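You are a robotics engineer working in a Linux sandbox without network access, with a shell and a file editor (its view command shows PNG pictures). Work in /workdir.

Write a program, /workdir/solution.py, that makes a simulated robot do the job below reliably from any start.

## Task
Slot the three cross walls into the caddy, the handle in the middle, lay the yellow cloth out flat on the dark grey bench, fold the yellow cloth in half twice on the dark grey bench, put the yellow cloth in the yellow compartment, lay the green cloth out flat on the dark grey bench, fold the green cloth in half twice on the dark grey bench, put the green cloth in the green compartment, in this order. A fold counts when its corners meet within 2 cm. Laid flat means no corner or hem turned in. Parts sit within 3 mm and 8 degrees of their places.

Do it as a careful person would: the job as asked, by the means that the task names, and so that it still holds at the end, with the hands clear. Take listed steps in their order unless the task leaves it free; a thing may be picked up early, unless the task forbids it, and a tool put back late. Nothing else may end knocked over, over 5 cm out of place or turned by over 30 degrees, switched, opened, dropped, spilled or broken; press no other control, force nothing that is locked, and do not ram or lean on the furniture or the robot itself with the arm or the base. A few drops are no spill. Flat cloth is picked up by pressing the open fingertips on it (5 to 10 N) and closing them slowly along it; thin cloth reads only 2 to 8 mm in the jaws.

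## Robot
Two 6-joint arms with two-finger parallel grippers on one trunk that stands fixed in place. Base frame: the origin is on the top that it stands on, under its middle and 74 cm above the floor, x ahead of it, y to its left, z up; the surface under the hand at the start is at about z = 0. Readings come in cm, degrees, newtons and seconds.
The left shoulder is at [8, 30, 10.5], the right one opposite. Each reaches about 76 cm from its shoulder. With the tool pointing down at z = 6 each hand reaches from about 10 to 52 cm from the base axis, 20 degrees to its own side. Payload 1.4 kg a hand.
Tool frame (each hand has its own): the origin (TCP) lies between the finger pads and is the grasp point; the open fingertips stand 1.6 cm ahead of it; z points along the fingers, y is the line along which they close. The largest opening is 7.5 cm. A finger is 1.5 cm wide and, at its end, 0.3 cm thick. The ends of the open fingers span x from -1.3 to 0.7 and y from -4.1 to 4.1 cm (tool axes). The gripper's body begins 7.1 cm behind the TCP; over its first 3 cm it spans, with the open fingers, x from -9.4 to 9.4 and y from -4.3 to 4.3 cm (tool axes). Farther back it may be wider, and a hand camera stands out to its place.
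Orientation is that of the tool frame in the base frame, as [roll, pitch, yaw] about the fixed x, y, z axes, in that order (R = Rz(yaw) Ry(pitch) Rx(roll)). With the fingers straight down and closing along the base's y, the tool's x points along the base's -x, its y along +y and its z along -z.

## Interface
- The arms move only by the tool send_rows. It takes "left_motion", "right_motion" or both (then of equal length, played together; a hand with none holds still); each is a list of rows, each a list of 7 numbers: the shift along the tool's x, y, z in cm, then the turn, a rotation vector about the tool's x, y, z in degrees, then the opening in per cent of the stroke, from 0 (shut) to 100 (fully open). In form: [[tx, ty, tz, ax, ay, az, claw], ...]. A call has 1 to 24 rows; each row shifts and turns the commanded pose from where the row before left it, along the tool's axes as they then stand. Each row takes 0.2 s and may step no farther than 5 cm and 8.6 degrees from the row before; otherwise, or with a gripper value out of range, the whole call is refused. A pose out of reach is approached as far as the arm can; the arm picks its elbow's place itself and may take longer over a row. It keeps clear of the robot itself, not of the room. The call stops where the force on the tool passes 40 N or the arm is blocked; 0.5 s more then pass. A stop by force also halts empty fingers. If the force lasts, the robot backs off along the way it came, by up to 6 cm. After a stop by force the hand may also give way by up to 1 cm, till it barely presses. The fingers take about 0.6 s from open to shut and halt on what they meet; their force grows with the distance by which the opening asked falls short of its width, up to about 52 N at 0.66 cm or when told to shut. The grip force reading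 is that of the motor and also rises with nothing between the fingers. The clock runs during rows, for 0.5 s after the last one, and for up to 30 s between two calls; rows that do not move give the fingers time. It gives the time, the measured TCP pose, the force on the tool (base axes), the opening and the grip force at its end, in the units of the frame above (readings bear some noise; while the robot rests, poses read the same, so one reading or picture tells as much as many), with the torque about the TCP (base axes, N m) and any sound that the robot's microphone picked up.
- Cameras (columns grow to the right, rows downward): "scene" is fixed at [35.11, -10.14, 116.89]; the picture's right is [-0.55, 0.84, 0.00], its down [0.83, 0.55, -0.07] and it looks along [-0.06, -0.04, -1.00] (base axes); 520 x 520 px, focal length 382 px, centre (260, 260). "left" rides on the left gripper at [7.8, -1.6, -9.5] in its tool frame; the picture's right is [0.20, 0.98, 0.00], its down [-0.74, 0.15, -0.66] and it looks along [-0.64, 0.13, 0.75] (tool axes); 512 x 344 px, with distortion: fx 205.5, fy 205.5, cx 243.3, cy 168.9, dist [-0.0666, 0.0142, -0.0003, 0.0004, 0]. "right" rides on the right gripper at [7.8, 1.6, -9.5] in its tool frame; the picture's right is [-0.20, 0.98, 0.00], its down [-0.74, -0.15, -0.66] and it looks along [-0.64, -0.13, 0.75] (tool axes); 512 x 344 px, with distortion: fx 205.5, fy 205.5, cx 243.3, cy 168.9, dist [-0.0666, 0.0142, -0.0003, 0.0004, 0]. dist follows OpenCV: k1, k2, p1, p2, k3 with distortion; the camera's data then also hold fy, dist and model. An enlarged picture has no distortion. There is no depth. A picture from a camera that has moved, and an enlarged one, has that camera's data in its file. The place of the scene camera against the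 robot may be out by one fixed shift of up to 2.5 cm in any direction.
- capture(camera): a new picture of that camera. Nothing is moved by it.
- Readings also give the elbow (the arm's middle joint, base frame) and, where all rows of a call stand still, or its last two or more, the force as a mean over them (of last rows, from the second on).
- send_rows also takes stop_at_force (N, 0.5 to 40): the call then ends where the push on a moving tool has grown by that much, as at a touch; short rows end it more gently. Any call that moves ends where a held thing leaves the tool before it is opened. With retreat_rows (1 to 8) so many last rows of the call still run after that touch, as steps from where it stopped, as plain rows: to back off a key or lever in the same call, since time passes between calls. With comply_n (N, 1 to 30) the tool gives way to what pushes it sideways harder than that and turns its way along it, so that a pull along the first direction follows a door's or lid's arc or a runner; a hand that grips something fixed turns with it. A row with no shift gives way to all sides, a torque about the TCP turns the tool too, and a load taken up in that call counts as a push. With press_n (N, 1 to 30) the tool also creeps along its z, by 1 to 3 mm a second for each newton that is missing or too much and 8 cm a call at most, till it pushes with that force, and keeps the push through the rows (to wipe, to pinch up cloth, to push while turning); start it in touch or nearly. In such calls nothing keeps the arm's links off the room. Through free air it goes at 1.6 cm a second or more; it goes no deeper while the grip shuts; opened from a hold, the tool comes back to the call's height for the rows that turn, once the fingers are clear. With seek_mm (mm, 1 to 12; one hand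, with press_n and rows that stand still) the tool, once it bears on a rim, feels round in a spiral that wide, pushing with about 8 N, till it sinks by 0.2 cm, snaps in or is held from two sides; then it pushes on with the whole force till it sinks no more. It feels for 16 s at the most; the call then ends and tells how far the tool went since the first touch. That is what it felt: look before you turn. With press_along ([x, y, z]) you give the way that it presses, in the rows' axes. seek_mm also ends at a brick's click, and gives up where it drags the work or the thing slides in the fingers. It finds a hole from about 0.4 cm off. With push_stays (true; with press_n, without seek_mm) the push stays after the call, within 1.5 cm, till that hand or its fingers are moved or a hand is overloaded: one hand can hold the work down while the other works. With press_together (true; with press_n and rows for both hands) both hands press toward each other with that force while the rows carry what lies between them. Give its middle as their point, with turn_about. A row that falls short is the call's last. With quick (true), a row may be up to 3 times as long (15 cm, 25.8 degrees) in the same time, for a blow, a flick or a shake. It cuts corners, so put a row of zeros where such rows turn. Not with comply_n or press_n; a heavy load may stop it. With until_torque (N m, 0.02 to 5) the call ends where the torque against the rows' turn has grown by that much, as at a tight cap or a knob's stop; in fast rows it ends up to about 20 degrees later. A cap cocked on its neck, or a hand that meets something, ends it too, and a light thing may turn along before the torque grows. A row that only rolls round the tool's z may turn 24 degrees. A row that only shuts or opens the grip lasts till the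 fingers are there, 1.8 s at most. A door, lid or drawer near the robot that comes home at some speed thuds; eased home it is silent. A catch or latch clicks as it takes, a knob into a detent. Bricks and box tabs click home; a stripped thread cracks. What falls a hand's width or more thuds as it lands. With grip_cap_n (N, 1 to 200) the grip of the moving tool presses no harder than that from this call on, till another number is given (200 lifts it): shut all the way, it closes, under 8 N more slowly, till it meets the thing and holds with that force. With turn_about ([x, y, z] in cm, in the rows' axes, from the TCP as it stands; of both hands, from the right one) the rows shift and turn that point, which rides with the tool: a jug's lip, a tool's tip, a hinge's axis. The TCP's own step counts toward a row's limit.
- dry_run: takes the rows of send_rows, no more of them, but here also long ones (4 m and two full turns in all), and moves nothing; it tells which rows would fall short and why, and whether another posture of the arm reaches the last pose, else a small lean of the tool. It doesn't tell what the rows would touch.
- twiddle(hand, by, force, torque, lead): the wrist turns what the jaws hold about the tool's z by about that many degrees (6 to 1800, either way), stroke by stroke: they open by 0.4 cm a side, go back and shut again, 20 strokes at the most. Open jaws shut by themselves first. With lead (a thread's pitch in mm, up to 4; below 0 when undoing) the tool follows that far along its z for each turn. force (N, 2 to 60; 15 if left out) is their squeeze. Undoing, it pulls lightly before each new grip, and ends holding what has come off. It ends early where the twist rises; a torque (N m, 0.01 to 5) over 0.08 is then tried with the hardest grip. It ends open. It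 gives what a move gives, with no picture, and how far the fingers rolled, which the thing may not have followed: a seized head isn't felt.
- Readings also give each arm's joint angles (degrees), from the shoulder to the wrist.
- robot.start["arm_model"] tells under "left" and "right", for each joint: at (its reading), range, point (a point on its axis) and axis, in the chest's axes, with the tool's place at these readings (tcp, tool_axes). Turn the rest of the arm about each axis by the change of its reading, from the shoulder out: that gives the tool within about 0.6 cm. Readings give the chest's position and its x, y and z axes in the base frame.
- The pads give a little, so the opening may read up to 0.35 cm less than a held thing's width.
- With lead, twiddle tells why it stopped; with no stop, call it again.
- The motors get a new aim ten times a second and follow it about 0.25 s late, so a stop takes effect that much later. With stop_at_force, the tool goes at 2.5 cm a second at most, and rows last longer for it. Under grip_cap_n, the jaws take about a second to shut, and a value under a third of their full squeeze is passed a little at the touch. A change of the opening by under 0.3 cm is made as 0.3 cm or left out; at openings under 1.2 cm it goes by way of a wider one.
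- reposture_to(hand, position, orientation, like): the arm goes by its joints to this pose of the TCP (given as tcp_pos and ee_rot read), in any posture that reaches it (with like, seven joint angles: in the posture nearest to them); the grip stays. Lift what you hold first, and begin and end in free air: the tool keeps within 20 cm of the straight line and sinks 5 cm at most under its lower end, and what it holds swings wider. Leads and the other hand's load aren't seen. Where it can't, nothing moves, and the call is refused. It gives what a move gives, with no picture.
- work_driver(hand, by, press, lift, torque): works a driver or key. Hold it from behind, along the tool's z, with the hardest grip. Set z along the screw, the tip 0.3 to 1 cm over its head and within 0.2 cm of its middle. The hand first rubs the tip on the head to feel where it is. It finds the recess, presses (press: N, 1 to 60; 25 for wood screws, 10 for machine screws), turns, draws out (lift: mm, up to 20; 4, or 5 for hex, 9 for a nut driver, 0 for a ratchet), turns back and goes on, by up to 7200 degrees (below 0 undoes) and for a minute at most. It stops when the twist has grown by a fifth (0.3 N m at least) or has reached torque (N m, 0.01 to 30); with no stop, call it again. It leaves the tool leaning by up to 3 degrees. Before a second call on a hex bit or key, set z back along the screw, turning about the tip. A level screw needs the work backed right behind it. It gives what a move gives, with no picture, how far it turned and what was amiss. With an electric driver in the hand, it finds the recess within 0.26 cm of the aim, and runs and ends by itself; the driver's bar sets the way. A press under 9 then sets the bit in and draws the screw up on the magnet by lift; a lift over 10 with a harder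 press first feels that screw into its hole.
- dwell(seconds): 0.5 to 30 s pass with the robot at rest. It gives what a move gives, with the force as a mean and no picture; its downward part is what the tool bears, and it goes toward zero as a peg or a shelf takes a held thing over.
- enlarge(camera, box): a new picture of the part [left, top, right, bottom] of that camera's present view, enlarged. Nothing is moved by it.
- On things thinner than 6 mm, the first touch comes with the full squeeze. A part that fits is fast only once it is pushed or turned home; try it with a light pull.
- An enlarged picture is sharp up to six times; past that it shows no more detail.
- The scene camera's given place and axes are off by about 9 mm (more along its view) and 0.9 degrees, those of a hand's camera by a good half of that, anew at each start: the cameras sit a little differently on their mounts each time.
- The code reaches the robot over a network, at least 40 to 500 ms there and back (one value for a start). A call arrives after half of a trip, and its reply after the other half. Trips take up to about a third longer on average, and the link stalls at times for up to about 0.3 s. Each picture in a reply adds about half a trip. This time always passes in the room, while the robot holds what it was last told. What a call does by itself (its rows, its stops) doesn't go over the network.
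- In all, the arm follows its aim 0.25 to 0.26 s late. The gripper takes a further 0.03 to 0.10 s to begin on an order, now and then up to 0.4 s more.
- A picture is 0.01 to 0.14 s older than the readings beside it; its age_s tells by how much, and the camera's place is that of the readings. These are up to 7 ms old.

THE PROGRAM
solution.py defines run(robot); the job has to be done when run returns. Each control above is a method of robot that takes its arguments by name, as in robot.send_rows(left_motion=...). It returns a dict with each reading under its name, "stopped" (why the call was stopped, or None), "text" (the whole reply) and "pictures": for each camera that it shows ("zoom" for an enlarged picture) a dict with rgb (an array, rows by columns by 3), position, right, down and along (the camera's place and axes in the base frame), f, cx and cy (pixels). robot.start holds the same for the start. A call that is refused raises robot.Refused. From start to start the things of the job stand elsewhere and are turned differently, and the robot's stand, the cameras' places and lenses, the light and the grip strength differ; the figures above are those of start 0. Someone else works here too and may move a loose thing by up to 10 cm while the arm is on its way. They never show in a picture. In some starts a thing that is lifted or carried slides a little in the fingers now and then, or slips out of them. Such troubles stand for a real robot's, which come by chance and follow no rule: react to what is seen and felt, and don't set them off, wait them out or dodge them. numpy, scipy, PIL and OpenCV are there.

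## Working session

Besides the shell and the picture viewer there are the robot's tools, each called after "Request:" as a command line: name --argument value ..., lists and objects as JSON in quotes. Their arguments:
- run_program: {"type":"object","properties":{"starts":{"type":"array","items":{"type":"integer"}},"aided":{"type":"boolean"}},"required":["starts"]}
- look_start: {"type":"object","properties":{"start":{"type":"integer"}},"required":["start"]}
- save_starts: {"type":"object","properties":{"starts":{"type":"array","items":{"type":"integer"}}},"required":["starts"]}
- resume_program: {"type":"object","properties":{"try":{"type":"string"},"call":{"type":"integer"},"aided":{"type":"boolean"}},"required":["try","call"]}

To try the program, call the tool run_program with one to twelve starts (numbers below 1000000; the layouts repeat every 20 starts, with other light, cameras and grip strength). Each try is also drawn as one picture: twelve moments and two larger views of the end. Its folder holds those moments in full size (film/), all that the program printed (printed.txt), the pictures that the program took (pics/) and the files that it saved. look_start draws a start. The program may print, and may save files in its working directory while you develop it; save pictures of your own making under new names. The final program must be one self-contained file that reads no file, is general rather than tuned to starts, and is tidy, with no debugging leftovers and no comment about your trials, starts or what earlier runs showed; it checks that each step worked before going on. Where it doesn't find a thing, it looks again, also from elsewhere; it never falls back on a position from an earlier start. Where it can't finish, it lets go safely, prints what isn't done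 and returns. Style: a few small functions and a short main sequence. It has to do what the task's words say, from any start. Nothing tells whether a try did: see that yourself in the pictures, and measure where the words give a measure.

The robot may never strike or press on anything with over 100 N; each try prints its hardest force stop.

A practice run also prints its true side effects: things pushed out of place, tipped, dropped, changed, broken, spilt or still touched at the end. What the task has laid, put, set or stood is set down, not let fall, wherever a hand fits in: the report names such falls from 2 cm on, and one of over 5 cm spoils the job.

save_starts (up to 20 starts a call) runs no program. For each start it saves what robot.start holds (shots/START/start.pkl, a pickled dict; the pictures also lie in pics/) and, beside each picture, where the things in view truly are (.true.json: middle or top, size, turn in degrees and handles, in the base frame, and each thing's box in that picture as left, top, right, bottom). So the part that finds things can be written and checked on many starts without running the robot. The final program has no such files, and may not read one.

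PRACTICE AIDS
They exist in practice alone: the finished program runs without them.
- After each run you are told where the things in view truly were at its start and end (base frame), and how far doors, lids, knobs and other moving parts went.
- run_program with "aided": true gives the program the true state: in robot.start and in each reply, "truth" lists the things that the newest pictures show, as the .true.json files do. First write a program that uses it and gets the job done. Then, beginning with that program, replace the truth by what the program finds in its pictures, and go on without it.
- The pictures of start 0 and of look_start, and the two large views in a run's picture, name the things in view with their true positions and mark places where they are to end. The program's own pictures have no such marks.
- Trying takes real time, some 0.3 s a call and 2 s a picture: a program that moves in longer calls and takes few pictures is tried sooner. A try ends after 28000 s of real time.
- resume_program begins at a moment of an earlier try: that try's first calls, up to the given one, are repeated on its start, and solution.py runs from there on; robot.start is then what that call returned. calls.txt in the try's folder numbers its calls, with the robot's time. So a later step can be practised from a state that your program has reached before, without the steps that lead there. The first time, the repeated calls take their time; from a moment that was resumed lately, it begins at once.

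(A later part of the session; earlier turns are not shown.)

```bash
cd /workdir; cat src/d_fit.py src/f_cell.py src/i_main.py
```

```text
# ---------------------------------------------------------------- finding the plywood parts

BENCH, WOOD, LIT_WOOD, CUT, YELLOW, GREEN, HIDDEN = range(7)
COLOURS = np.array([[120, 117, 125], [140, 110, 55], [220, 180, 105], [62, 44, 38], [220, 178, 50], [85, 145, 85], [0, 0, 0.]])
CONTRAST = np.array([[.25, .25, .25], [1, -1, 0], [.5, .5, -1]]).T
PITCH = 18.8
SEEN = .17  # the share of its edges that a picture must show of a thing


class Body(Placed):
    """A thing made of boxes (x, y and z range, and what its x, y and z faces show)."""

    def __init__(self, boxes):
        self.boxes, (self.origin, self.axes) = boxes, ORIGIN
        spans = np.sort(np.array([box[:3] for box in boxes], float))
        self.low, self.high, self.faces = spans[..., 0], spans[..., 1], np.array([box[3] for box in boxes])

    def point(self, *local):
        return self.origin + self.axes @ np.array(local, float)

    def corners(self):
        return np.array([self.point(*p) for p in itertools.product(*zip(self.low.min(0), self.high.max(0)))])

    def gap(self, point):
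        local = (point - self.origin) @ self.axes
        return np.linalg.norm(local - np.clip(local, self.low, self.high), axis=1).min()

    def cast(self, origin, rays):
        """How far each ray goes to this body, and what it meets there."""
        start, rays = (origin - self.origin) @ self.axes, (rays @ self.axes)[:, None] + 1e-9
        a, b = (self.low - start) / rays, (self.high - start) / rays
        near = np.minimum(a, b)
        depth = np.where((near.max(-1) < np.maximum(a, b).min(-1)) & (near.max(-1) > 0), near.max(-1), np.inf)
        box, each = depth.argmin(1), np.arange(len(depth))
        return depth[each, box], self.faces[box, near[each, box].argmax(-1)]

    def edges(self, step):
        """Points along all box edges, and the edges' directions."""
        points, ways = [], []
        for low, high in zip(self.low, self.high):
            for k in range(3):
                count = int(round((high[k] - low[k]) / step))
                spans = [(low[i], high[i]) if high[i] - low[i] > .05 else (high[i],) for i in range(3)]
                spans[k] = low[k] + (np.arange(count) + .5) / max(count, 1) * (high[k] - low[k])
                grid = np.stack(np.meshgrid(*spans), -1).reshape(-1, 3)
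                points.append(grid)
                ways.append(np.tile(np.eye(3)[k], (len(grid), 1)))
        return self.origin + np.concatenate(points) @ self.axes.T, np.concatenate(ways) @ self.axes.T


UPRIGHT = (CUT, WOOD, CUT)
CADDY = Body([((-20.2, 20.2), (-9.2, 9.2), (0, .5), (CUT, WOOD, LIT_WOOD)),
              ((.35, 18.5), (-9.1, 9.1), (.5, .52), (YELLOW,) * 3), ((-18.5, -.35), (-9.1, 9.1), (.5, .52), (GREEN,) * 3)]
             + [(x, (side * 9.2, side * 9.7), z, UPRIGHT) for side in (-1, 1)
                for x, z in [((-20.2, 20.2), (0, 1.5))] + [((end * a, end * b), (1.5, 4)) for end in (-1, 1)
                                                           for a, b in ((.3, PITCH - .3), (PITCH + .3, 20.2))]])
END_WALL = Body([((-9.1, 9.1), (-.25, .25), (0, 1), UPRIGHT), ((-10.1, 10.1), (-.25, .25), (1, 3.5), UPRIGHT)])
HANDLE_WALL = Body(END_WALL.boxes + [((-3.45, 3.45), (-.25, .25), (5.3, 6.2), (HIDDEN, WOOD, CUT)),
                                     ((-4.2, 4.2), (-.25, .25), (3.5, 4.4), (HIDDEN, WOOD, CUT))]
                   + [((side * 2.6, side * 3.7), (-.25, .25), (4.4, 5.3), (HIDDEN, WOOD, HIDDEN)) for side in (-1, 1)])
REST = Body([((-5.6, 5.6), (-4.3, 4.3), (0, .5), (CUT, CUT, WOOD))]
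            + [((side * 4, side * 5.6), (-4.3, 4.3), (.5, 1.5), (WOOD, WOOD, WOOD)) for side in (-1, 1)])
EMPTY_REST = Body([((-5.6, 5.6), (-4.3, 4.3), (0, .5), (CUT, CUT, LIT_WOOD))]
                  + [((side * 4, side * 5.6), (end * a, end * b), (.5, 1.5), (WOOD, CUT, LIT_WOOD))
                     for side in (-1, 1) for end in (-1, 1) for a, b in ((.3, 2.9), (3.5, 4.3))])
PLACES = {-3.2: END_WALL, 0: HANDLE_WALL, 3.2: END_WALL}


def rest_with(places):
    """The rest with walls standing at these places across it."""
    walls = [(x, np.add(y, place), np.add(z, .5), faces) for place in places for x, y, z, faces in PLACES[place].boxes]
    return Body(REST.boxes + walls) if walls else EMPTY_REST


def hand_of(arm):
    """The gripper, as something that hides what is behind it."""
    half = arm.width / 2
    return Body([((back, .9), (side * (half - .1), side * (half + thick)), z, (HIDDEN,) * 3) for side in (-1, 1)
                 for back, thick, z in ((-1.5, .9, (-2, .2)), (-2.2, 1.5, (-4.5, -2)), (-4, 2.6, (-9, -4.5)))]
                + [((-4.5, 1.5), (-5.5, 5.5), (-20, -8.5), (HIDDEN,) * 3)]).placed(*arm.pose)


def outline(view, body, others, step):
    """The edge points of `body` that show: points, pixels, normals in the picture and the change of colour there."""
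    points, ways = body.edges(step)
    pixels = view.pixels(points)
    along = view.pixels(points + .05 * ways) - pixels
    normals = along[:, ::-1] * [1, -1] / (np.linalg.norm(along, axis=1, keepdims=True) + 1e-9)
    depth = (points - view.origin) @ view.axes[:, 2]
    keep = view.holds(pixels, 3) & (depth > 2)
    points, pixels, normals, depth = points[keep], pixels[keep], normals[keep], depth[keep]
    seen, near = [], []
    for side in (-.3, .3):
        rays = view.rays(pixels + side * normals)
        ranges, faces = np.array([b.cast(view.origin, rays) for b in (body, *others)]).transpose(1, 0, 2)
        near.append(ranges.min(0))
        seen.append(np.where(np.isinf(near[-1]), BENCH, faces[ranges.argmin(0), np.arange(len(rays))]).astype(int))
    keep = (seen[0] != seen[1]) & (np.maximum(*seen) < HIDDEN) & (abs(np.minimum(*near) - depth) < .25)
    before, after = COLOURS[seen[0][keep]], COLOURS[seen[1][keep]]
    change = (after - before) @ CONTRAST / (before + after).mean(1, keepdims=True) * 2
    return points[keep], pixels[keep], normals[keep], change


def edge_strength(view, pixels, normals, change, offsets, blur):
    """How well the picture shows each expected edge at each offset along its normal."""
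    image = view.rgb.astype(np.float32)
    spots = (pixels[:, None] + offsets[:, None] * normals[:, None]).astype(np.float32)
    profiles = cv2.remap(cv2.GaussianBlur(image, (0, 0), .5), spots[..., 0], spots[..., 1], cv2.INTER_CUBIC,
                         borderMode=cv2.BORDER_REPLICATE)
    spacing = offsets[1] - offsets[0]
    light = ndimage.gaussian_filter1d(profiles.mean(-1), 6 * blur / spacing, axis=1) + 10
    slope = ndimage.gaussian_filter1d(profiles, blur / spacing, axis=1, order=1) @ CONTRAST / (light[..., None] * spacing)
    size = np.linalg.norm(change, axis=1)
    match = np.einsum('nlk,nk->nl', slope, change / size[:, None])
    match -= .5 * np.sqrt(np.maximum((slope ** 2).sum(-1) - match ** 2, 0))
    return np.tanh(np.maximum(match, 0) * 2.5 * (blur + 1) / size[:, None])


def freedoms(pivot, shifts=(), turns=()):
    """Ways in which a body may be off, one usual error each: rows of (turn in radians, shift of the base's origin)."""
    return np.array([np.r_[0, 0, 0, shift] for shift in shifts]
                    + [np.r_[np.radians(t), np.cross(pivot, np.radians(t))] for t in turns])


def fit(view, body, ways, others=(), step=.6):
    """Move `body` in the given ways till its edges lie on those in the picture; gives it and the share found."""
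    rng, amounts, spread = np.random.default_rng(0), np.zeros(len(ways)), np.eye(len(ways))
    for blur in (5, 2.5, 1.2, .8, .8):
        points, pixels, normals, change = outline(view, body, others, step * (2 if blur > 2 else 1))
        if len(points) < 12:
            return body, 0.
        motion = np.cross(ways[:, None, :3], points) + ways[:, None, 3:]
        slopes = ((view.pixels(points + .01 * motion) - pixels) * normals).sum(-1) / .01
        offsets = np.arange(-24, 24.1) * blur / 2
        strength, each = edge_strength(view, pixels, normals, change, offsets, blur), np.arange(len(points))
        move = np.zeros(len(ways))
        if blur > 1:
            wide = ndimage.gaussian_filter1d(strength, 1.5, axis=1)
            wide[:, [0, -1]] = 0
            spread = np.linalg.inv(np.eye(len(ways)) / 2 + slopes @ slopes.T / len(points) / (6 * blur) ** 2)
            for _ in range(10):
                tries = rng.multivariate_normal(move, spread, 500)
                score = wide[each, np.clip(np.rint(tries @ slopes * 2 / blur) + 24, 0, 48).astype(int)].mean(1)
                elite = tries[np.argsort(-score + .003 * ((tries + amounts) ** 2).sum(1))[:40]]
                move, spread = elite.mean(0), .8 * np.cov(elite.T) + .2 * spread
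        for width in (2 * blur, 1.3 * blur, blur):
            pull = strength ** 3 * np.exp(-.5 * ((offsets - (move @ slopes)[:, None]) / (2 * width)) ** 2)
            peak = np.clip(pull.argmax(1), 3, 45)[:, None] + np.arange(-3, 4)
            mass = strength[each[:, None], peak] ** 4 + 1e-12
            found = (mass * offsets[peak]).sum(1) / mass.sum(1)
            weight = np.minimum(strength[each, peak[:, 3]] * 2, 1) ** 2 / (1 + ((found - move @ slopes) / width) ** 2) ** 2
            information = (slopes * weight) @ slopes.T / (2 * blur ** 2)
            move = np.linalg.solve(information + np.eye(len(ways)), (slopes * weight) @ found / (2 * blur ** 2) - amounts)
        amounts += move
        twist = move @ ways
        rotation, middle = Rotation.from_rotvec(twist[:3]).as_matrix(), points.mean(0)
        body = body.placed(middle + np.cross(twist[:3], middle) + twist[3:] + rotation @ (body.origin - middle),
                           rotation @ body.axes)
    return body, float(weight.mean())


def on_bench(body, shift, turn_by, rise=0., tilt=0.):
    """The ways in which a thing that stands on the bench may seem to be off."""
    return freedoms(body.origin, np.diag([shift, shift, rise]), np.diag([tilt, tilt, turn_by]))


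def upright(body):
    return body.placed(at(body.origin), turn(bearing(body.axes[:, 0]) * UP))


def tints(view):
    """How yellow, how green and how brown each pixel is, from 0 to 1."""
    r, g, b = cv2.GaussianBlur(view.rgb.astype(np.float32), (0, 0), .7).transpose(2, 0, 1)
    warm, green = (np.minimum(r, g) - b) / (np.maximum(r, g) + 20), (g - np.maximum(r, b)) / (g + 20)
    return {'yellow': np.clip((warm - .2) / .12, 0, 1) * (r > .92 * g) * (g > .68 * r),
            'green': np.clip((green - .06) / .08, 0, 1),
            'brown': np.clip(((r - b) / (r + 20) - .1) / .1, 0, 1) * (r > g)}


def ground_grid(low, high, cell, z=0.):
    x, y = np.meshgrid(np.arange(low[0], high[0], cell), np.arange(low[1], high[1], cell), indexing='ij')
    return np.stack([x, y, np.full_like(x, z)], -1)


def within(local, half_x, half_y, middle_x=0.):
    return 1. * (abs(local[..., 0] - middle_x) < half_x) * (abs(local[..., 1]) < half_y)


def best_match(grid, maps, pattern, reach, angles):
    """The place, turn and score at which `pattern` (a weight for each map, from a thing's own x and y) fits best."""
    cell = grid[1, 0, 0] - grid[0, 0, 0]
    reach = round(reach / cell) * cell
    around, found = ground_grid((-reach, -reach), (reach + cell / 2,) * 2, cell), []
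    for angle in angles:
        weights = pattern(around @ turn(angle * UP))
        score = sum(cv2.filter2D(np.float32(m), -1, np.float32(w), borderType=cv2.BORDER_CONSTANT) for m, w in zip(maps, weights))
        spot = np.unravel_index(score.argmax(), score.shape)
        found.append((score[spot] / np.maximum(weights, 0).sum(), angle, spot))
    score, angle, spot = max(found)
    return at(grid[spot]), angle, score


def spot_caddy(view):
    """The caddy's rough place, from its two coloured floors."""
    def pattern(local):
        ring = within(local, 25, 14.5) - within(local, 21.5, 11)
        return [within(local, 9, 9, side * PITCH / 2) - ring for side in (1, -1)]

    grid, tint = ground_grid((-15, -45), (65, 45), 1, .5), tints(view)
    place, angle, score = best_match(grid, [view.sample(grid, tint[c]) for c in ('yellow', 'green')], pattern, 29, range(0, 360, 6))
    return CADDY.placed(place, turn(angle * UP)) if score > .4 else None


def spot_rest(view, caddy, walls, around):
    """The rest, in which walls stand at these places, turned by under a quarter from `around`; or None."""
    def pattern(local):
        def footprint(extra):
            return np.max([within(local, 5.6 + extra, 4.3 + extra)]
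                          + [within(local - y * Y, 10.1 + extra, .7 + extra) for y in walls], 0)
        return [footprint(0) - .7 * (footprint(4) - footprint(1.5))]

    grid, tint, found = ground_grid((-20, -80), (60, 15), .5, 1.5), tints(view), []
    cloth = ndimage.binary_dilation(ndimage.binary_opening(view.sample(grid, tint['yellow']) > .5, np.ones((19, 19))), iterations=12)
    brown = view.sample(grid, tint['brown']) * ~cloth * (1 - within((grid - caddy.origin) @ caddy.axes, 21, 10.5))
    for _ in range(4):
        place, angle, _ = best_match(grid, [brown], pattern, 17, around + np.arange(-90, 90, 5))
        rest = rest_with(walls).placed(place, turn(angle * UP))
        found.append(fit(view, rest, on_bench(rest, 1, 5), [caddy]))
        brown *= np.linalg.norm(grid - place, axis=-1) > 9
    rest, share = max(found, key=lambda each: each[1])
    return rest if share > (SEEN if walls else 2 * SEEN) else None


class Cell:
    """The robot and what it knows of the things on the bench."""

    def __init__(self, robot):
        self.robot = robot
        self.arms = self.left, self.right = Arm(robot, 'left'), Arm(robot, 'right')
        self.left.other, self.right.other = self.right, self.left
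        self.scene = self.given = View(robot.start['pictures']['scene'])
        self.caddy = self.watched = None  # watched: the caddy as the left camera sees it
        self.rest = self.home = None  # home: the rest where it was first found
        self.waiting, self.slotted = list(PLACES), []  # the walls in the rest and in the caddy

    def overhead(self, points=None):
        """A new picture from the scene camera, enlarged round the points."""
        view = capture(self.robot, 'scene') if points is None else enlarge(self.robot, 'scene', self.scene, points)
        return view.carried(self.given.pose, self.scene.pose)

    def stand_aside(self, right=-85., left=-5., radius=25.):
        """Draw the hands in toward these bearings from their bases: together, or else one after the other."""
        poses = {arm: arm.reaching(at(arm.base + radius * heading(angle), 14), (5, 0, 0))
                 for arm, angle in zip(self.arms, (left, right)) if angle is not None}
        try:
            drive({arm: arm.route(*pose, 13) for arm, pose in poses.items()})
        except Stopped:
            for arm, pose in poses.items():
                arm.lift()
                arm.move(*arm.route(*pose, 13))

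    def slot(self, index, flip=0):
        """The wall for a slot (-1, 0 or 1) at its place."""
        wall = END_WALL if index else HANDLE_WALL
        return wall.placed(self.caddy.point(index * PITCH, 0, .5), self.caddy.axes @ turn((90 + flip) * UP))

    def screens(self):
        """What may hide a thing from a camera."""
        return [hand_of(arm) for arm in self.arms] + [self.slot(index) for index in self.slotted]

    def locate(self, view, body, others=(), shift=1., turn_by=2.5):
        """The thing on the bench where this picture shows it."""
        found, share = fit(view, body, on_bench(body, shift, turn_by, .25, .4), [*self.screens(), *others])
        note(f'   locate share {share:.2f} moved {found.origin - body.origin} {turn_of(found.axes @ body.axes.T)}')  # dev
        keep(view, [found], self.screens() + list(others))  # dev
        if share < SEEN:
            raise Lost('a part is not where it was')
        return found

    def search(self, what, spot):
        """What `spot` finds in a scene picture, with the arms out of the way here or there."""
        for right, left in ((-65, -5), (-100, 30), (10, -5)):
            self.stand_aside(right, left)
            found = spot(self.overhead())
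            if found is not None:
                return found
        raise Trouble(f'{what} was not found')

    def find_caddy(self):
        rough = self.search('the caddy', spot_caddy)
        self.caddy = upright(self.locate(self.overhead(rough.corners()), rough, turn_by=4))

    def find_rest(self):
        around = bearing(self.rest.axes[:, 0]) if self.rest else 0.
        self.rest = self.search('the wall rest', lambda view: spot_rest(view, self.caddy, self.waiting, around))
        self.home = self.home or self.rest

    def persist(self, step, *what):
        """Do a step; if it fails, lift the hands, look anew where things are and try again."""
        for _ in range(2):
            try:
                return step(self, *what)
            except (Trouble, self.robot.Refused) as trouble:
                note('RETRY', step.__name__, repr(sys.exc_info()[1]))  # dev
                print(f'Trying again: {trouble}.')
                self.lift_hands()
                self.find_caddy()
                self.find_rest()
        return step(self, *what)

    def recover(self, trouble):
        """Free the hands for another try."""
        note('RETRY', repr(trouble))  # dev
        print(f'Trying again: {trouble}.')
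        self.let_go()

    def let_go(self):
        """Set down what the hands still hold, open them and lift them."""
        for arm in self.arms:
            arm.anchor()
            if arm.opening == 0 and arm.width > HELD:
                with contextlib.suppress(Trouble, self.robot.Refused):
                    arm.move((at(arm.aim[0], 1.5),), step=1, stop_at_force=10)
            with contextlib.suppress(Trouble, self.robot.Refused):
                arm.move((None, None, max(arm.opening, 3)), grip=1)
        self.lift_hands()

    def lift_hands(self):
        for arm in self.arms:
            arm.lift()


def survey(cell):
    """Measure, on the caddy, how far the arms and the cameras are off."""
    for attempt in range(3):
        rough = (attempt == 0 and spot_caddy(cell.scene)) or cell.search('the caddy', spot_caddy)
        rough, _ = fit(cell.overhead() if attempt else cell.scene, rough, on_bench(rough, 1.5, 3, 2, .6))
        seen, share = fit(cell.overhead(rough.corners()), rough, on_bench(rough, .4, 1, 1.5, .6))
        sightings = []
        for toward, lean in ((115, 15), (80, 40), (40, 10)):
            drive({arm: arm.route(*viewpoint(arm, seen.edges(6)[0], lambda way: -abs(wrap(bearing(way) + arm.side * toward)) / 60,
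                                             [lean]), 13) for arm in cell.arms})
            sightings += [Sighting(arm, capture(cell.robot, arm.name), upright(seen)) for arm in cell.arms]
        cell.caddy, misfits = solve_errors(cell.arms, sightings, upright(seen))
        note(f'survey share {share:.2f} {A(*[s.share for s in sightings])} misfits {A(*misfits)} caddy {cell.caddy.origin} {turn_of(cell.caddy.axes)[2]:.2f}')  # dev
        for arm in cell.arms:
            arm.aim = arm.pose
            note(f'   {arm.name} {arm.error}')  # dev
        if share > SEEN and sorted(misfits)[-2] < 4:
            cell.scene = cell.scene.carried(seen.pose, cell.caddy.pose)
            return
    raise Trouble('the cameras do not agree on the caddy')


# ---------------------------------------------------------------- the job


def fold_cloth(cell, colour):
    """Lay a cloth flat and fold it twice; after a fold that failed it is laid flat anew. Gives its outline."""
    for _ in range(4):
        try:
            stage(cell, colour, 'flat')  # dev
            patch = lay_flat(cell, colour)
            stage(cell, colour, 'once', p=patch)  # dev
            strip = fold_once(cell, colour, patch)
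            stage(cell, colour, 'twice', p=strip)  # dev
            return fold_twice(cell, colour, strip)
        except (Lost, Stopped) as trouble:
            cell.recover(trouble)
    raise Trouble(f'the {colour} cloth could not be folded')


def stow_cloth(cell, colour):
    put_in(cell, colour, fold_cloth(cell, colour))


STEPS = [('measure the arms and cameras', survey),
         ('find the walls', Cell.find_rest),
         ('slot the handle wall', slot_wall, 0),
         ('slot the far end wall', slot_wall, 1),
         ('slot the near end wall', slot_wall, -1),
         ('move the wall rest aside', park_rest),
         ('fold and put away the yellow cloth', stow_cloth, 'yellow'),
         ('fold and put away the green cloth', stow_cloth, 'green'),
         ('put the wall rest back', return_rest),
         ('draw the hands clear', Cell.stand_aside)]


def run(robot):
    cell = Cell(robot)
    DEV['cell'] = cell  # dev
    for done, (_, step, *what) in enumerate(STEPS):
        try:
            step(cell, *what)
        except Exception as trouble:
            note('TROUBLE', traceback.format_exc())  # dev
            print(f'Gave up: {trouble}. Not done:', ', '.join(name for name, *_ in STEPS[done:]))
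            cell.let_go()
            return
    mark(cell, 'end')  # dev
    print('All done.')
```

```bash
cd /workdir; sed -n 1,330p src/h_cloth.py
```

```text
# ---------------------------------------------------------------- seeing the cloths

SIDE, CELL = 28.2, .2
DIAGONALS = np.array([[1, 1, 0], [-1, 1, 0], [-1, -1, 0], [1, -1, 0.]])


class Patch(Placed):
    """A cloth's outline, with the rectangle round it. Its x lies as near to `toward` as it can, and across a strip."""

    def __init__(self, grid, mask, toward):
        points = self.points = grid[mask] * [1, 1, 0]
        self.area, self.depths = len(points) * CELL ** 2, CELL * ndimage.distance_transform_edt(mask)[mask]
        middle, size, angle = cv2.minAreaRect(np.float32(points[:, :2]))
        self.strip = max(size) > 1.5 * min(size)
        self.angle = toward + wrap(angle + 90 * (size[0] > size[1]) - toward, 180 if self.strip else 90)
        self.origin, self.axes = at(middle), turn(self.angle * UP)
        local = (points - self.origin) @ self.axes
        self.size = np.ptp(local, axis=0)[:2] + CELL
        reach = local @ DIAGONALS.T
        self.corners = np.array([points[r > r.max() - CELL].mean(0) for r in reach.T]) + CELL / 2 * DIAGONALS @ self.axes.T

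    @property
    def sides(self):
        return np.linalg.norm(self.corners - np.roll(self.corners, 1, 0), axis=1)

    @property
    def bow(self):
        """How far the cloth's middle lies off that of its corners, along x and y: away from a hem that is hollow."""
        return (self.points.mean(0) - self.corners.mean(0)) @ self.axes[:, :2]

    def filled(self, tip, radius):
        """The share of a disc round this point that the cloth covers: a quarter at a corner."""
        return (np.linalg.norm(self.points - tip, axis=1) < radius).sum() * CELL ** 2 / (np.pi * radius ** 2)

    def lies_flat(self, slack=1.):
        """Whether the outline lacks no more than `slack` of a side, and none of its corners is cut off."""
        return (self.area > (SIDE - .6 * slack) ** 2 and self.sides.min() > SIDE - slack
                and max(self.filled(corner, 2.5) for corner in self.corners) < .38)

    def neighbours(self):
        """The two neighbouring tips that look most like corners of the cloth, the left one first as seen from its middle."""
        hull, found = cv2.approxPolyDP(cv2.convexHull(np.float32(self.points[:, :2])), .8, True)[:, 0], []
        for left, right in itertools.permutations(map(at, hull), 2):
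            outward, span = unit(np.cross(left - right, UP)), dist(left, right)
            beyond = ((self.points - left) @ outward > 0).mean()
            blunt = sum(max(self.filled(tip, 5) - .26, 0) for tip in (left, right))
            found.append((blunt + beyond - .2 * outward[0] * self.area / SIDE ** 2 - min(span, SIDE) / 200
                          + max(13 - span, span - 30, 0), len(found), left, right))
        return min(found)[2:]


def cloth_patch(cell, view, colour, toward, least=40):
    """The largest patch of this colour on the bench, or None."""
    grid = ground_grid((-25, -102), (62, 2), CELL, .15)
    mask = view.sample(grid, tints(view)[colour]) > .5
    for body in (cell.caddy, cell.rest):
        mask &= ~within((grid - body.origin) @ body.axes, *(body.high.max(0)[:2] + 1.2)).astype(bool)
    labels, _ = ndimage.label(ndimage.binary_opening(mask, iterations=2))
    sizes = np.bincount(labels.ravel(), minlength=2)[1:]
    if sizes.max() * CELL ** 2 < least:
        return None
    return Patch(grid, ndimage.binary_fill_holes(labels == 1 + sizes.argmax()), toward)


def see_cloth(cell, colour, expected, toward=0.):
    """The cloth from above, with the arms out of the way of the place where it is expected."""
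    for _ in range(4):
        aside = expected[1] < -42
        cell.stand_aside(*((35, -5, 36) if aside else ()))
        view = cell.overhead(None if aside else expected + 24 * DIAGONALS)
        patch = cloth_patch(cell, view, colour, toward) or cloth_patch(cell, cell.overhead(), colour, toward)
        if patch is None:
            expected = at([30, -85 - expected[1]])
        elif (patch.origin[1] < -42) == aside and (aside or dist(patch.origin, expected) < 9):
            note(f'  see {colour} at {patch.origin[:2]} {patch.angle:.1f} size {patch.size} area {patch.area:.0f} bow {patch.bow} sides {patch.sides} fill {A(*[patch.filled(c, 2.5) for c in patch.corners])} {true_cloth(cell, colour, patch)}')  # dev
            keep_patch(view, patch)  # dev
            return patch
        else:
            expected = patch.origin
    raise Trouble(f'the {colour} cloth was not found')


def sight_hem(cell, view, colour, corner, outward, inward, inset, doubt=3.5, whole=True):
    """The point of the hem at `inset` from this corner, as a hand's picture shows it.
    It is taken as expected where it is hidden or, if it has to be seen `whole`, at the picture's edge."""
    expected = corner + inset * inward
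    grid = ground_grid(np.minimum(corner, expected) - doubt - 1, np.maximum(corner, expected) + doubt + 1, .1, .2)
    labels, _ = ndimage.label(ndimage.binary_opening(view.sample(grid, tints(view)[colour]) > .5))
    points = grid[labels == 1 + np.argmax(np.bincount(labels.ravel(), minlength=2)[1:])] * [1, 1, 0]
    if len(points) < 100:
        raise Lost(f'the {colour} cloth is not where it was')
    reach = points @ unit(outward - inward)
    tip = points[reach > reach.max() - .15].mean(0)
    band = points[abs((points - tip) @ inward - inset) < .5]
    found = tip + inset * inward + max((band - tip) @ outward, default=9) * outward
    ring = np.array([p + .5 * heading(a) for p in (tip, found) for a in range(0, 360, 45)])
    hidden = any((body.cast(view.origin, ring - view.origin)[0] < 1).any() for body in (cell.caddy, *cell.screens()))
    im = view.rgb.copy(); [cv2.circle(im, tuple(int(x) for x in view.pixels(p + .2 * UP)), 3, (255, 0, 255), 1) for p in (tip, found)]; keep_image(im, 's')  # dev
    note(f'   hem {(found - expected)[:2]} hidden {hidden} held {view.holds(view.pixels(ring)).all()}')  # dev
    if hidden or whole and not view.holds(view.pixels(ring)).all():
        return expected
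    if dist(tip, corner) > doubt:
        raise Lost(f'a corner of the {colour} cloth is not where it was')
    return found if dist(found, expected) < doubt + inset else expected


# ---------------------------------------------------------------- handling the cloths

PRESS, HELD, GENTLE = 8., .1, 3


def pin(arm, pose, opening=0., force=6.):
    """Hold cloth down with the fingertips."""
    arm.move(*arm.route(*raised(pose, 2), 9, opening))
    arm.move(pose, step=.7)
    bear([arm], force)


def unpin(arm, *stops):
    bear([arm], 0)
    arm.move((at(arm.pose[0], 6),), *stops, step=2.5)


def press(spots, force=PRESS):
    """Bring open fingertips down on the bench at a pose for each arm, till both fingers of each hand bear."""
    drive({arm: [raised(pose, 1.5)] for arm, pose in spots.items()}, step=2)
    settle(*spots, within=.15, tries=2)
    drive({arm: [pose] for arm, pose in spots.items()}, step=.5)
    for arm in spots: log(arm, 'touch')  # dev
    bear(spots, force)
    rolls, last = dict.fromkeys(spots, 1.2), dict.fromkeys(spots, 0.)
    for _ in range(6):
        plans = {}
        for arm in spots:
            (tip, axes), axis = arm.aim, unit(np.cross(UP, arm.aim[1][:, 1]))
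            moment, lack = arm.read('moment') @ axis, force - arm.read('wrist_force')[2]
            log(arm, f'level {moment:.2f} push {arm.push:.1f}')  # dev
            roll = np.sign(moment) * (abs(moment) > .016 * arm.opening and rolls[arm] > .4)
            rolls[arm] /= 2 if roll * last[arm] < 0 else 1
            if roll or lack > 2.5:
                arm.push = min(arm.push + np.clip(lack / 3, 0, 1.5), force + 5)
                plans[arm], last[arm] = [(tip - .03 * UP, turn(roll * rolls[arm] * axis) @ axes)], roll or last[arm]
        if not plans:
            break
        drive(plans)


def pinch(spots, way, opening, force=PRESS, widths=(HELD, 2), stack=0.):
    """Gather cloth between pressed fingertips. Along `way` one finger sweeps while the other pins; with none, both sweep.
    Cloth that reads outside `widths` lacks a layer or has bunched, and is spread out again."""
    press(spots, force)
    aims = {arm: arm.aim for arm in spots}

    def sweep(*stages, speed=.35, **how):
        for _ in range(3):
            try:
                return drive({arm: [(tip + .6 * (opening - max(width, 1)) * way,
                                     turn(np.degrees(stack / max(width, 2) - stack / opening) * np.cross(way, UP)) @ axes, width)
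                                    for width in stages] for arm, (tip, axes) in aims.items()}, step=.5, grip=speed, **how)
            except Slipped:
                for arm in spots:
                    arm.opening = min(arm.opening, arm.width)
                bear(spots, force)
                stages = stages[-1:]

    sweep(*np.linspace(opening, 1.3, 4)[1:])
    sweep(0, speed=STROKE, grip_cap_n=GENTLE)
    sweep(0)
    for arm in spots: log(arm, 'pinched')  # dev
    held = {arm: (at(arm.pose[0], tip[2]), axes) for arm, (tip, axes) in spots.items()}
    taken = all(widths[0] <= arm.width <= widths[1] for arm in spots)
    bear(spots, 0)
    if not taken or min(arm.width for arm in spots) < HELD:
        tr('missed', spots)  # dev
        bear(spots, PRESS / 2)
        sweep(opening, speed=.7)
        bear(spots, 0)
        raise Lost('the fingers did not get all the layers')
    return held


def take_hems(cell, colour, corners, way, inset, depth, **how):
    """Pinch up `depth` of the hem from which `way` leads into the cloth. Each arm has a corner and tool axes that face in from it."""
    inward, opening = {arm: unit(np.cross(axes[:, 1], UP)) for arm, (_, axes) in corners.items()}, depth + .7

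    def over(arm, along, height):
        corner, axes = corners[arm]
        return arm.reaching(corner + along * inward[arm] + height * UP, arm.attitude(corner, axes))

    drive({arm: arm.route(*over(arm, inset - 5, 8), 10, opening) for arm in corners})
    drive({arm: [over(arm, inset - 1.3, 5.5)] for arm in corners})
    hems = {arm: sight_hem(cell, look(arm), colour, corner, -way, inward[arm], inset) for arm, (corner, _) in corners.items()}
    tr('before')  # dev
    held = pinch({arm: (hems[arm] + (depth - opening / 2) * way + (.05 + .6 * axes[:, 2] @ inward[arm]) * UP, axes)
                  for arm, (_, axes) in corners.items()}, way, opening, **how)
    tr('pinched', corners)  # dev
    return held


def haul(plans, **how):
    """Move hands that hold cloth; layers that settle in the fingers stop the robot, which then goes on."""
    for _ in range(4):
        try:
            drive(plans, **how)
            plans = dict.fromkeys(plans, [])
        except Slipped:
            arm, stops = next(iter(plans.items()))
            nearest = int(np.argmin([np.linalg.norm(stop[0] - arm.aim[0]) for stop in stops]))
            plans = {arm: stops[nearest:] for arm, stops in plans.items()}
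        if min(arm.width for arm in plans) < HELD:
            break
        if not any(plans.values()):
            return
    raise Slipped('the cloth is not in the fingers')


def along(spots, way, *steps):
    """Stops for each arm from its pose: so far along `way`, so high, and with the fingertips trailing by so many degrees."""
    return {arm: [(tip + ahead * way + height * UP, turn(tilt * np.cross(UP, way)) @ axes, *opening)
                  for ahead, height, tilt, *opening in steps] for arm, (tip, axes) in spots.items()}


def iron(hems, way):
    """Sweep a finger of each hand out to a pose on the hem, low enough to unroll it, and press it flat."""
    drive(along(hems, way, (-1.5, 1.5, -5), (.2, 1.5, -5)), step=.7)
    drive(along(hems, way, (.8, .6, -5), (.8, .3, -5)), step=.3)
    bear(hems, PRESS)
    send({arm: [arm.row(inverse(arm.base, *arm.command))] * 5 for arm in hems})
    bear(hems, 0)
    drive(along(hems, way, (.8, 4.5, -5)), step=1.5)


def lay_hems(hems, way, depth, tilt=18):
    """Let go of hems that are held low, `depth` short of their poses, and smooth them out to there."""
    drive(along(hems, way, (1 - depth, 1.8, tilt, 3)), grip=.8)
    iron(hems, way)


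def trail(patch, grip, path):
    """How far a cloth turns that is drawn along `path` by the point `grip`, given from its middle."""
    turned = 0.
    for step in np.diff(path, axis=0):
        turned += np.degrees(np.cross(turn(turned * UP) @ grip, step)[2] / (patch.size @ patch.size / 14 + grip @ grip))
    return turned


def drag(arm, path, by=0.):
    """Draw cloth along the path under shut fingertips, which turn by this angle on the way."""
    yaw = bearing(path.mean(0) - arm.base)
    poses = [arm.reaching(p, arm.attitude(p, tool(yaw + turned))) for p, turned in zip(path, np.linspace(-by / 2, by / 2, len(path)))]
    pin(arm, poses[0], force=4)
    arm.move(*poses[1:], step=1.8)
    unpin(arm)


def slide(cell, patch, goal, by):
    """Draw the cloth to the goal, by a point that leads and turns it by this angle on the way."""
    way, by, found = unit(goal - patch.origin), np.clip(by, -55, 55), []
    inner = patch.points[patch.depths > min(3, .7 * patch.depths.max())]
    for grip in np.unique(inner.round(), axis=0) - patch.origin:
        path = np.linspace(patch.origin + grip, goal + turn(by * UP) @ grip, 10)
        if all(19 < dist(p, cell.right.base) < 58 for p in path):
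            found.append((abs(trail(patch, grip, path) - by) - grip @ way + 20 * max(3 - grip @ way, 0), len(found), path))
    if not found:
        raise Trouble('the cloth is out of reach')
    note(f' slide {patch.origin} -> {goal} by {by:.0f} cost {min(found)[0]:.0f} path {min(found)[2][[0, -1], :2].ravel()}')  # dev
    drag(cell.right, min(found)[2], by)


def tug(cell, patch):
    """Draw the slack out of the cloth's shortest side, by its corner that is farther from the arm."""
    side = patch.sides.argmin()
    other, tip = sorted(patch.corners[[side - 1, side]], key=lambda corner: dist(corner, cell.right.base))
    outward = unit(tip - patch.origin)
    note(f' tug {tip}')  # dev
    drag(cell.right, tip - 4 * outward + np.outer([0, 1.6], unit(tip - other) + outward))


def swivel(cell, patch, goal, by):
    """Turn a cloth by this angle and bring it to the goal, under two pressed fingertips."""
    arm, period = cell.right, 180 if patch.strip else 90
    yaw = patch.angle + period * round((bearing(patch.origin - arm.base) - by / 2 - patch.angle) / period)
    arm.move(*arm.route(patch.origin + 3 * UP, tool(yaw), 9, STROKE))
    press({arm: (patch.origin + .1 * UP, tool(yaw))})
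    (start, axes), more = arm.aim, by * 1.04
    arm.move((at([(start[0] + goal[0]) / 2, min(start[1], goal[1])], start[2]), turn(.8 * more * UP) @ axes),
             (at(goal, start[2]), turn(more * UP) @ axes), step=1.2, spin=3)
    log(arm, f'swivelled {by:.0f}')  # dev
    unpin(arm)


def bring(cell, colour, patch, goal, angle, slack=2.):
    """Bring a folded cloth to the goal, with its outline's x at this angle; gives its outline there."""
    for _ in range(6):
        if dist(patch.origin, goal) < slack and abs(patch.angle - angle) < 4 * slack:
            break
        by = (angle - patch.angle) / (1 if abs(angle - patch.angle) < 110 else 2)
        swivel(cell, patch, goal, by)
        patch = see_cloth(cell, colour, goal, patch.angle + .8 * by)
    return patch


# ---------------------------------------------------------------- laying flat, folding and putting away


def spread(cell, colour, patch):
    """Take the cloth by two neighbouring corners, draw it taut, lift it till it hangs and lay it down trailing."""
    arms, (left, right) = cell.arms, patch.neighbours()
    angle, place = bearing(np.cross(left - right, UP)), at([cell.right.base[0] + 37, cell.caddy.origin[1] - 29])
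    note(f' spread {left} {right} angle {angle:.0f}'); DEV['F'] = (place, 0); keep_patch(DEV['view'], patch, [left, right])  # dev
    if abs(angle) > 15 or dist((left + right) / 2, place) > 5:
        by = np.clip(-angle, -100, 100)
        return swivel(cell, patch, place - turn(-angle * UP) @ ((left + right) / 2 - patch.origin), by)

    def line(x, span, lean):
        return {arm: (place + [x, arm.side * span / 2, 0], tool(-90 * arm.side, lean + 5 * arm.side)) for arm in arms}

    corners = {arm: (corner, tool(angle - 90 * arm.side, 30 + 5 * arm.side)) for arm, corner in zip(arms, (left, right))}
    held = take_hems(cell, colour, corners, -heading(angle), 2.2, 3.4 if patch.area > .55 * SIDE ** 2 else 5.2)
    haul(along(held, -X, (0, 4, 0)), step=1.4)
    for span in np.arange(min(dist(*[tip for tip, _ in held.values()]), SIDE - 4) - 1, SIDE - 1, 1.5):
        haul(along(line(-2, span, 30), -X, (0, 8, 0)), step=1.4)
        taut = dist(*[arm.pose[0] for arm in arms])
        note(f'   span {span:.1f} taut {taut:.1f} w {[a.width for a in arms]}')  # dev
        if taut < span - 1:
            break
    haul(along(line(0, taut - .6, 30), -X, (-5, 20, 10), (-9, 30, 18)), step=2)
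    tr('hung', arms); keep_image(cell.overhead().rgb, 'h')  # dev
```

```bash
cd /workdir; sed -n 330,530p src/h_cloth.py; cat e50.py
```

```text
    tr('hung', arms); keep_image(cell.overhead().rgb, 'h')  # dev
    haul(along(line(3, taut - .6, 25), -X, (-3, 25.5, 18), (2, 23, 18), (13, 12, 15)), step=1.5)
    haul(along(line(-23.5, taut, 10), -X, (-5.3, 2.5, 12), (-3.3, 1.5, 12)), step=1.)
    lay_hems(line(-23.5, taut, 10), -X, 3.3, 12)
    drive(along(line(-23.5, taut + 6, 10), -X, (-10, 11, 0)), step=2.5)


def work_place(cell):
    """Where the cloths are folded: beside the caddy, in reach of both hands."""
    return at([cell.right.base[0] + 26.5, cell.caddy.origin[1] - 17.5 - SIDE / 2])


def lay_flat(cell, colour):
    """Bring the cloth, flat and square, to the work place. A hollow hem goes to the far side, to end on top of the fold."""
    goal, expected, toward, tugs = work_place(cell), at([25, -62]), 0., 0
    for attempt in range(18):
        patch = see_cloth(cell, colour, expected, toward)
        expected, toward, off = goal, 0., dist(patch.origin, goal)
        by = 90 * (patch.bow[0] > 0) * np.sign(patch.bow[1]) - patch.angle
        try:
            if off > 11:
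                if patch.origin[0] < goal[0] - 9 and patch.origin[1] < -36:
                    expected = at([goal[0], patch.origin[1] + 4])
                slide(cell, patch, expected, -patch.angle)
            elif patch.area > .8 * SIDE ** 2 and not patch.lies_flat(1.5) and tugs < 4:
                tugs += 1
                tug(cell, patch)
            elif not patch.lies_flat(2.3):
                tugs = 0
                spread(cell, colour, patch)
            elif off > 3 + attempt / 10 or abs(by) > 9 + attempt / 3:
                expected, toward, tugs = goal - 28 * Y, -by / 2, 0
                slide(cell, patch, expected, by / 2)
            else:
                return patch
        except (Lost, Stopped) as trouble:
            cell.recover(trouble)
    raise Trouble(f'the {colour} cloth could not be laid flat')


def check_fold(patch, size):
    """The outline of a folded cloth, which is to have this size."""
    if (patch.size > np.add(size, 2.4)).any() or patch.area < .85 * np.prod(size):
        raise Lost('the fold is not even')
    return patch


def fold_once(cell, colour, patch):
    """Pinch up the cloth's middle line at both ends, lift it till the halves hang together, and lay them down.
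    Gives the strip, with its x toward the hems."""
    arms, way, opening = cell.arms, -patch.axes[:, 0], 5.
    inward = {arm: -arm.side * patch.axes[:, 1] for arm in arms}
    sides = dict(zip(arms, (patch.corners[[0, 1]], patch.corners[[3, 2]])))
    spots = {arm: (sides[arm].mean(0), tool(patch.angle - 90, lean)) for arm, lean in zip(arms, (20, 8))}

    def ends(arm, corners):
        view = look(arm)
        return [sight_hem(cell, view, colour, corner, end * way, inward[arm], .3) for corner, end in zip(corners, (-1, 1))]

    drive({arm: arm.route(*raised(spot, 9), 10, opening) for arm, spot in spots.items()})
    for arm in arms:
        spots[arm] = np.mean(ends(arm, sides[arm]), 0) + 1.7 * inward[arm] + .1 * UP, spots[arm][1]
    DEV['F'] = (patch.origin, patch.angle); tr('before')  # dev
    held = pinch(spots, 0 * way, opening, widths=(.155, .3))
    held = {arm: (tip - .3 * inward[arm], axes) for arm, (tip, axes) in held.items()}
    tr('pinched', arms[:1])  # dev
    hang, place = (SIDE - opening) / 2, work_place(cell) + 1.5 * X
    haul(along(held, way, (0, 4, 0), (0, 8, 4), (-3, hang + 1.5, 10)), step=1.4)
    middle = at(np.mean([tip for tip, _ in held.values()], 0))
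    held = {arm: carried(pose, (middle, patch.axes), (place, np.eye(3))) for arm, pose in held.items()}
    DEV['F'] = (place, 0)  # dev
    haul(along(held, -X, (-9, hang + 2.7, 12)), step=1.4)
    tr('hung', arms[:1])  # dev
    haul(along(held, -X, (.5, hang - .6, 16), (4.7, hang - 3, 20), (10.7, 3.2, 20), (13.5, .8, 20)), step=1.2)
    tr('down', arms[:1])  # dev
    drive(along(held, -X, (14.7, 1.2, 20, 3)), grip=.8)
    drive(along({arm: (tip + arm.side * Y, axes) for arm, (tip, axes) in held.items()}, -X, (14.4, 7, 10), (6, 10, 5)), step=2)
    strip = see_cloth(cell, colour, place - 7 * X)
    tr('done')  # dev
    return check_fold(strip, (SIDE / 2, SIDE))


def take_end(cell, colour, strip, inset, depth):
    """Pinch up the strip's right end near its two corners, while the left hand pins the other end."""
    way, inward = -strip.axes[:, 1], -strip.axes[:, 0]
    pin(cell.left, (strip.corners[3] + 2.5 * inward - 2 * way + .1 * UP, tool(bearing(-way), 20)))
    try:
        held = take_hems(cell, colour, {cell.right: (strip.corners[0], tool(bearing(inward), 5))}, way, inset, depth,
                         force=11, widths=(.26, .95), stack=.15)
        haul(along(held, way, (1.7, 3.3, 3)), step=1.4)
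        return held[cell.right]
    finally:
        unpin(cell.left)
        cell.stand_aside(right=None)


def fold_twice(cell, colour, patch):
    """Carry the strip's right end over and lay it on the left end, corners on corners."""
    arm, inset, depth = cell.right, 4., 4.3
    for attempt in itertools.count():
        patch = bring(cell, colour, patch, work_place(cell), -180, 3)
        DEV['F'] = (patch.origin, patch.angle + 90)  # dev
        try:
            start, axes = take_end(cell, colour, patch, inset, depth)
            break
        except (Lost, Stopped) as trouble:
            if attempt == 3:
                raise
            cell.recover(trouble)
            patch = see_cloth(cell, colour, work_place(cell), -180)
    way, inward, corner = -patch.axes[:, 1], -patch.axes[:, 0], patch.corners[3]
    tr('unpinned', [arm])  # dev
    haul(along({arm: (start, axes)}, way, (4.5, 6.3, 5), (7.7, 8.3, 7), (10.4, 9, 9)), step=1.4)
    for doubt, *steps in ((6, (-11, 8.8, 18), (-8.1, 6.9, 18)), (2.5, (-6.2, 4.8, 18), (-4.7, 2.7, 18)), (1.5, (-depth, 1.5, 18))):
        with contextlib.suppress(Lost):
            shift = sight_hem(cell, look(arm), colour, corner, way, inward, .3, doubt, whole=False) - .3 * inward - corner
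            corner = corner + (shift if arm.aim[0][2] > 5 else shift @ way * way)  # low down, the fold no longer rolls sideways
        tr(f'sight{doubt}')  # dev
        hem = {arm: (corner + (inset + .15) * inward, axes)}
        haul(along(hem, way, *steps), step=1.2)
    tr('down', [arm])  # dev
    lay_hems(hem, way, depth)
    edge = {arm: (corner + 1.5 * inward, axes)}
    drive(along(edge, way, (-7, 4.5, 0), (-7, 1.5, 0)), step=1.5)
    iron(edge, way)
    tr('ironed', [arm])  # dev
    arm.move((corner - 10 * way + inward + 11 * UP,), step=2.5)
    packet = see_cloth(cell, colour, patch.origin + 7 * way, bearing(-way))
    tr('done')  # dev
    return check_fold(packet, (SIDE / 2, SIDE / 2))


def blade(yaw, lean):
    """Tool axes with the fingers leaning toward `yaw`, one above the other."""
    return tool(yaw, lean) @ turn(-90 * UP)


def scoop(cell, patch, depth, least):
    """Push the cloth, fold first, onto the left hand's lower finger, and grip all its layers."""
    left, right, wide, gap = *cell.arms, 3.2, 1.7
    way, fold, axes = patch.axes[:, 0], patch.corners[[0, 3]].mean(0), blade(patch.angle + 180, 55)

    def jaws(height, opening):
        return fold + gap * way + height * UP - (opening / 2 + .3) * axes[:, 1], axes, opening

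    left.move(*left.route(*jaws(1.5, wide)[:2], 14, wide))
    settle(left, tries=2)
    left.move(jaws(0, wide), step=.4)
    bear([left], 3)
    log(left, 'down'); tr('before')  # dev
    pin(right, (fold - 5 * way + .3 * UP, tool(patch.angle, 15)), STROKE, 5)
    right.move((right.aim[0] + (gap + depth) * way,), step=.5)
    log(right, 'pushed'); tr('under', [left])  # dev
    unpin(right, (fold - 12 * way + 12 * UP,))
    bear([left], 0)
    left.move(jaws(.3, 0), (), grip=1)
    log(left, 'gripped'); tr('pinched', [left])  # dev
    if left.width < least:
        left.move(jaws(.3, wide), (jaws(.3, wide)[0] - 3 * axes[:, 2],), step=1, grip=1)
        raise Lost('the fingers did not get the whole fold')


def draw_in(cell, middle, yaw):
    """Draw the held cloth over the side of the caddy into the compartment round `middle`."""
    arm, way, end = cell.left, heading(yaw + 90), 5.2
    path = [(middle + ahead * way + height * UP, blade(yaw - 90, lean))
            for ahead, height, lean in ((-19, 11, 40), (-12, 13, 30), (end - 7.5, 10, 30), (end - 3.5, 6.5, 30), (end, 2.6, 30))]
    haul({arm: [raised(arm.aim, 3), *path[:3]]}, step=1.4, spin=4)
    DEV['F'] = (middle, yaw + 90)  # dev
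    haul({arm: path[3:]}, step=1.2, spin=4)
    tip, axes = arm.aim
    arm.move((tip - .5 * axes[:, 1], axes, 1.8), (tip - .5 * axes[:, 1] - 6 * axes[:, 2],), grip=.8, step=1)
    arm.move((at(arm.aim[0], 13),), step=2)


def put_in(cell, colour, patch):
    """Turn the cloth's fold toward its compartment and put it in."""
    stage(cell, colour, 'in', p=patch)  # dev
    cell.find_caddy()
    middle, yaw = cell.caddy.point((1 if colour == 'yellow' else -1) * PITCH / 2, 0, 0), wrap(bearing(cell.caddy.axes[:, 0]), 180)
    place = at([cell.right.base[0] + 24, cell.caddy.origin[1] - 31])
    angle = yaw - 270  # turning clockwise draws the top layer toward its corner
    for depth, least in ((3.2, .19), (3.9, .18), (4.6, HELD), (4.6, HELD)):
        patch = bring(cell, colour, patch, place, angle)
        DEV['F'] = (patch.origin, patch.angle)  # dev
        try:
            scoop(cell, patch, depth, least)
            draw_in(cell, middle, yaw)
        except (Lost, Stopped) as trouble:
            cell.recover(trouble)
        cell.stand_aside()
        keep_image(cell.overhead(cell.caddy.corners()).rgb, 'e'); tr('done')  # dev
        patch = cloth_patch(cell, cell.overhead(place + 26 * DIAGONALS), colour, angle, 8)
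        if patch is None:
            return
        if patch.area < .2 * SIDE ** 2:
            break
    raise Trouble(f'the {colour} cloth did not go into its compartment')
VARS=[(3,0,14),(4.5,0,14),(3,.5,14)]
def trials(cell,index,order):
    gripped,flip=cell.persist(take_wall,index)
    watch_slot(cell, cell.slot(index))
    arm, goal, wall = cell.right, cell.slot(index, flip), gripped
    tip, axes = carried(ORIGIN, wall.pose, goal.pose)
    arm.move(*arm.route(tip + (HOVER + 3) * UP, axes, tip[2] + 10), step=2.5, spin=5)
    while order:
        arm.move((), (), (), ())
        held = wall.carried(ORIGIN, arm.pose)
        wall = sight_wall(cell, held, cell.locate(look(arm), cell.caddy, [held]), 2.5).carried(arm.pose, ORIGIN)
        if np.linalg.norm(turn_of(gripped.axes.T @ wall.axes)) > 6.5:
            wall = level_wall(cell, wall, gripped)
            tip, axes = carried(ORIGIN, wall.pose, goal.pose)
            arm.move(*arm.route(tip + (HOVER + 3) * UP, axes, tip[2] + 10), step=2.5, spin=5)
            continue
        wall, caddy = align_wall(cell, wall, goal)
        seat = goal.carried(cell.caddy.pose, caddy.pose)
        PAR['entry']=order.pop()
        before=true_wall(cell,goal)
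        ok=enter_slot(cell, wall, seat, caddy, 0, 0)
        note('TRIAL',index,PAR['entry'],ok,'|',before,'|',true_wall(cell,goal))
        if not order and ok and sink_wall(cell, wall, goal, caddy):
            break
        tip, axes = carried(ORIGIN, wall.pose, seat.pose)
        arm.move((tip + 2 * UP, axes), (tip + (HOVER + 1) * UP,), step=1)
    else:
        cell.persist(seat_wall, gripped, index, flip)
    cell.right.move(raised(cell.right.aim, 6), step=2)
    cell.slotted.append(index)
    note(f'  released {true_wall(cell, cell.slot(index))}')
def main(robot):
    cell=Cell(robot); DEV['cell']=cell; rng=DEV['rng']
    try:
        survey(cell); cell.find_rest()
        trials(cell,0,[VARS[rng.integers(3)]])
        trials(cell,1,[VARS[i] for _ in range(2) for i in rng.permutation(3)])
        trials(cell,-1,[VARS[rng.integers(3)]])
        park_rest(cell); return_rest(cell)
    except Exception:
        note('TROUBLE',traceback.format_exc()); print('trouble')
```

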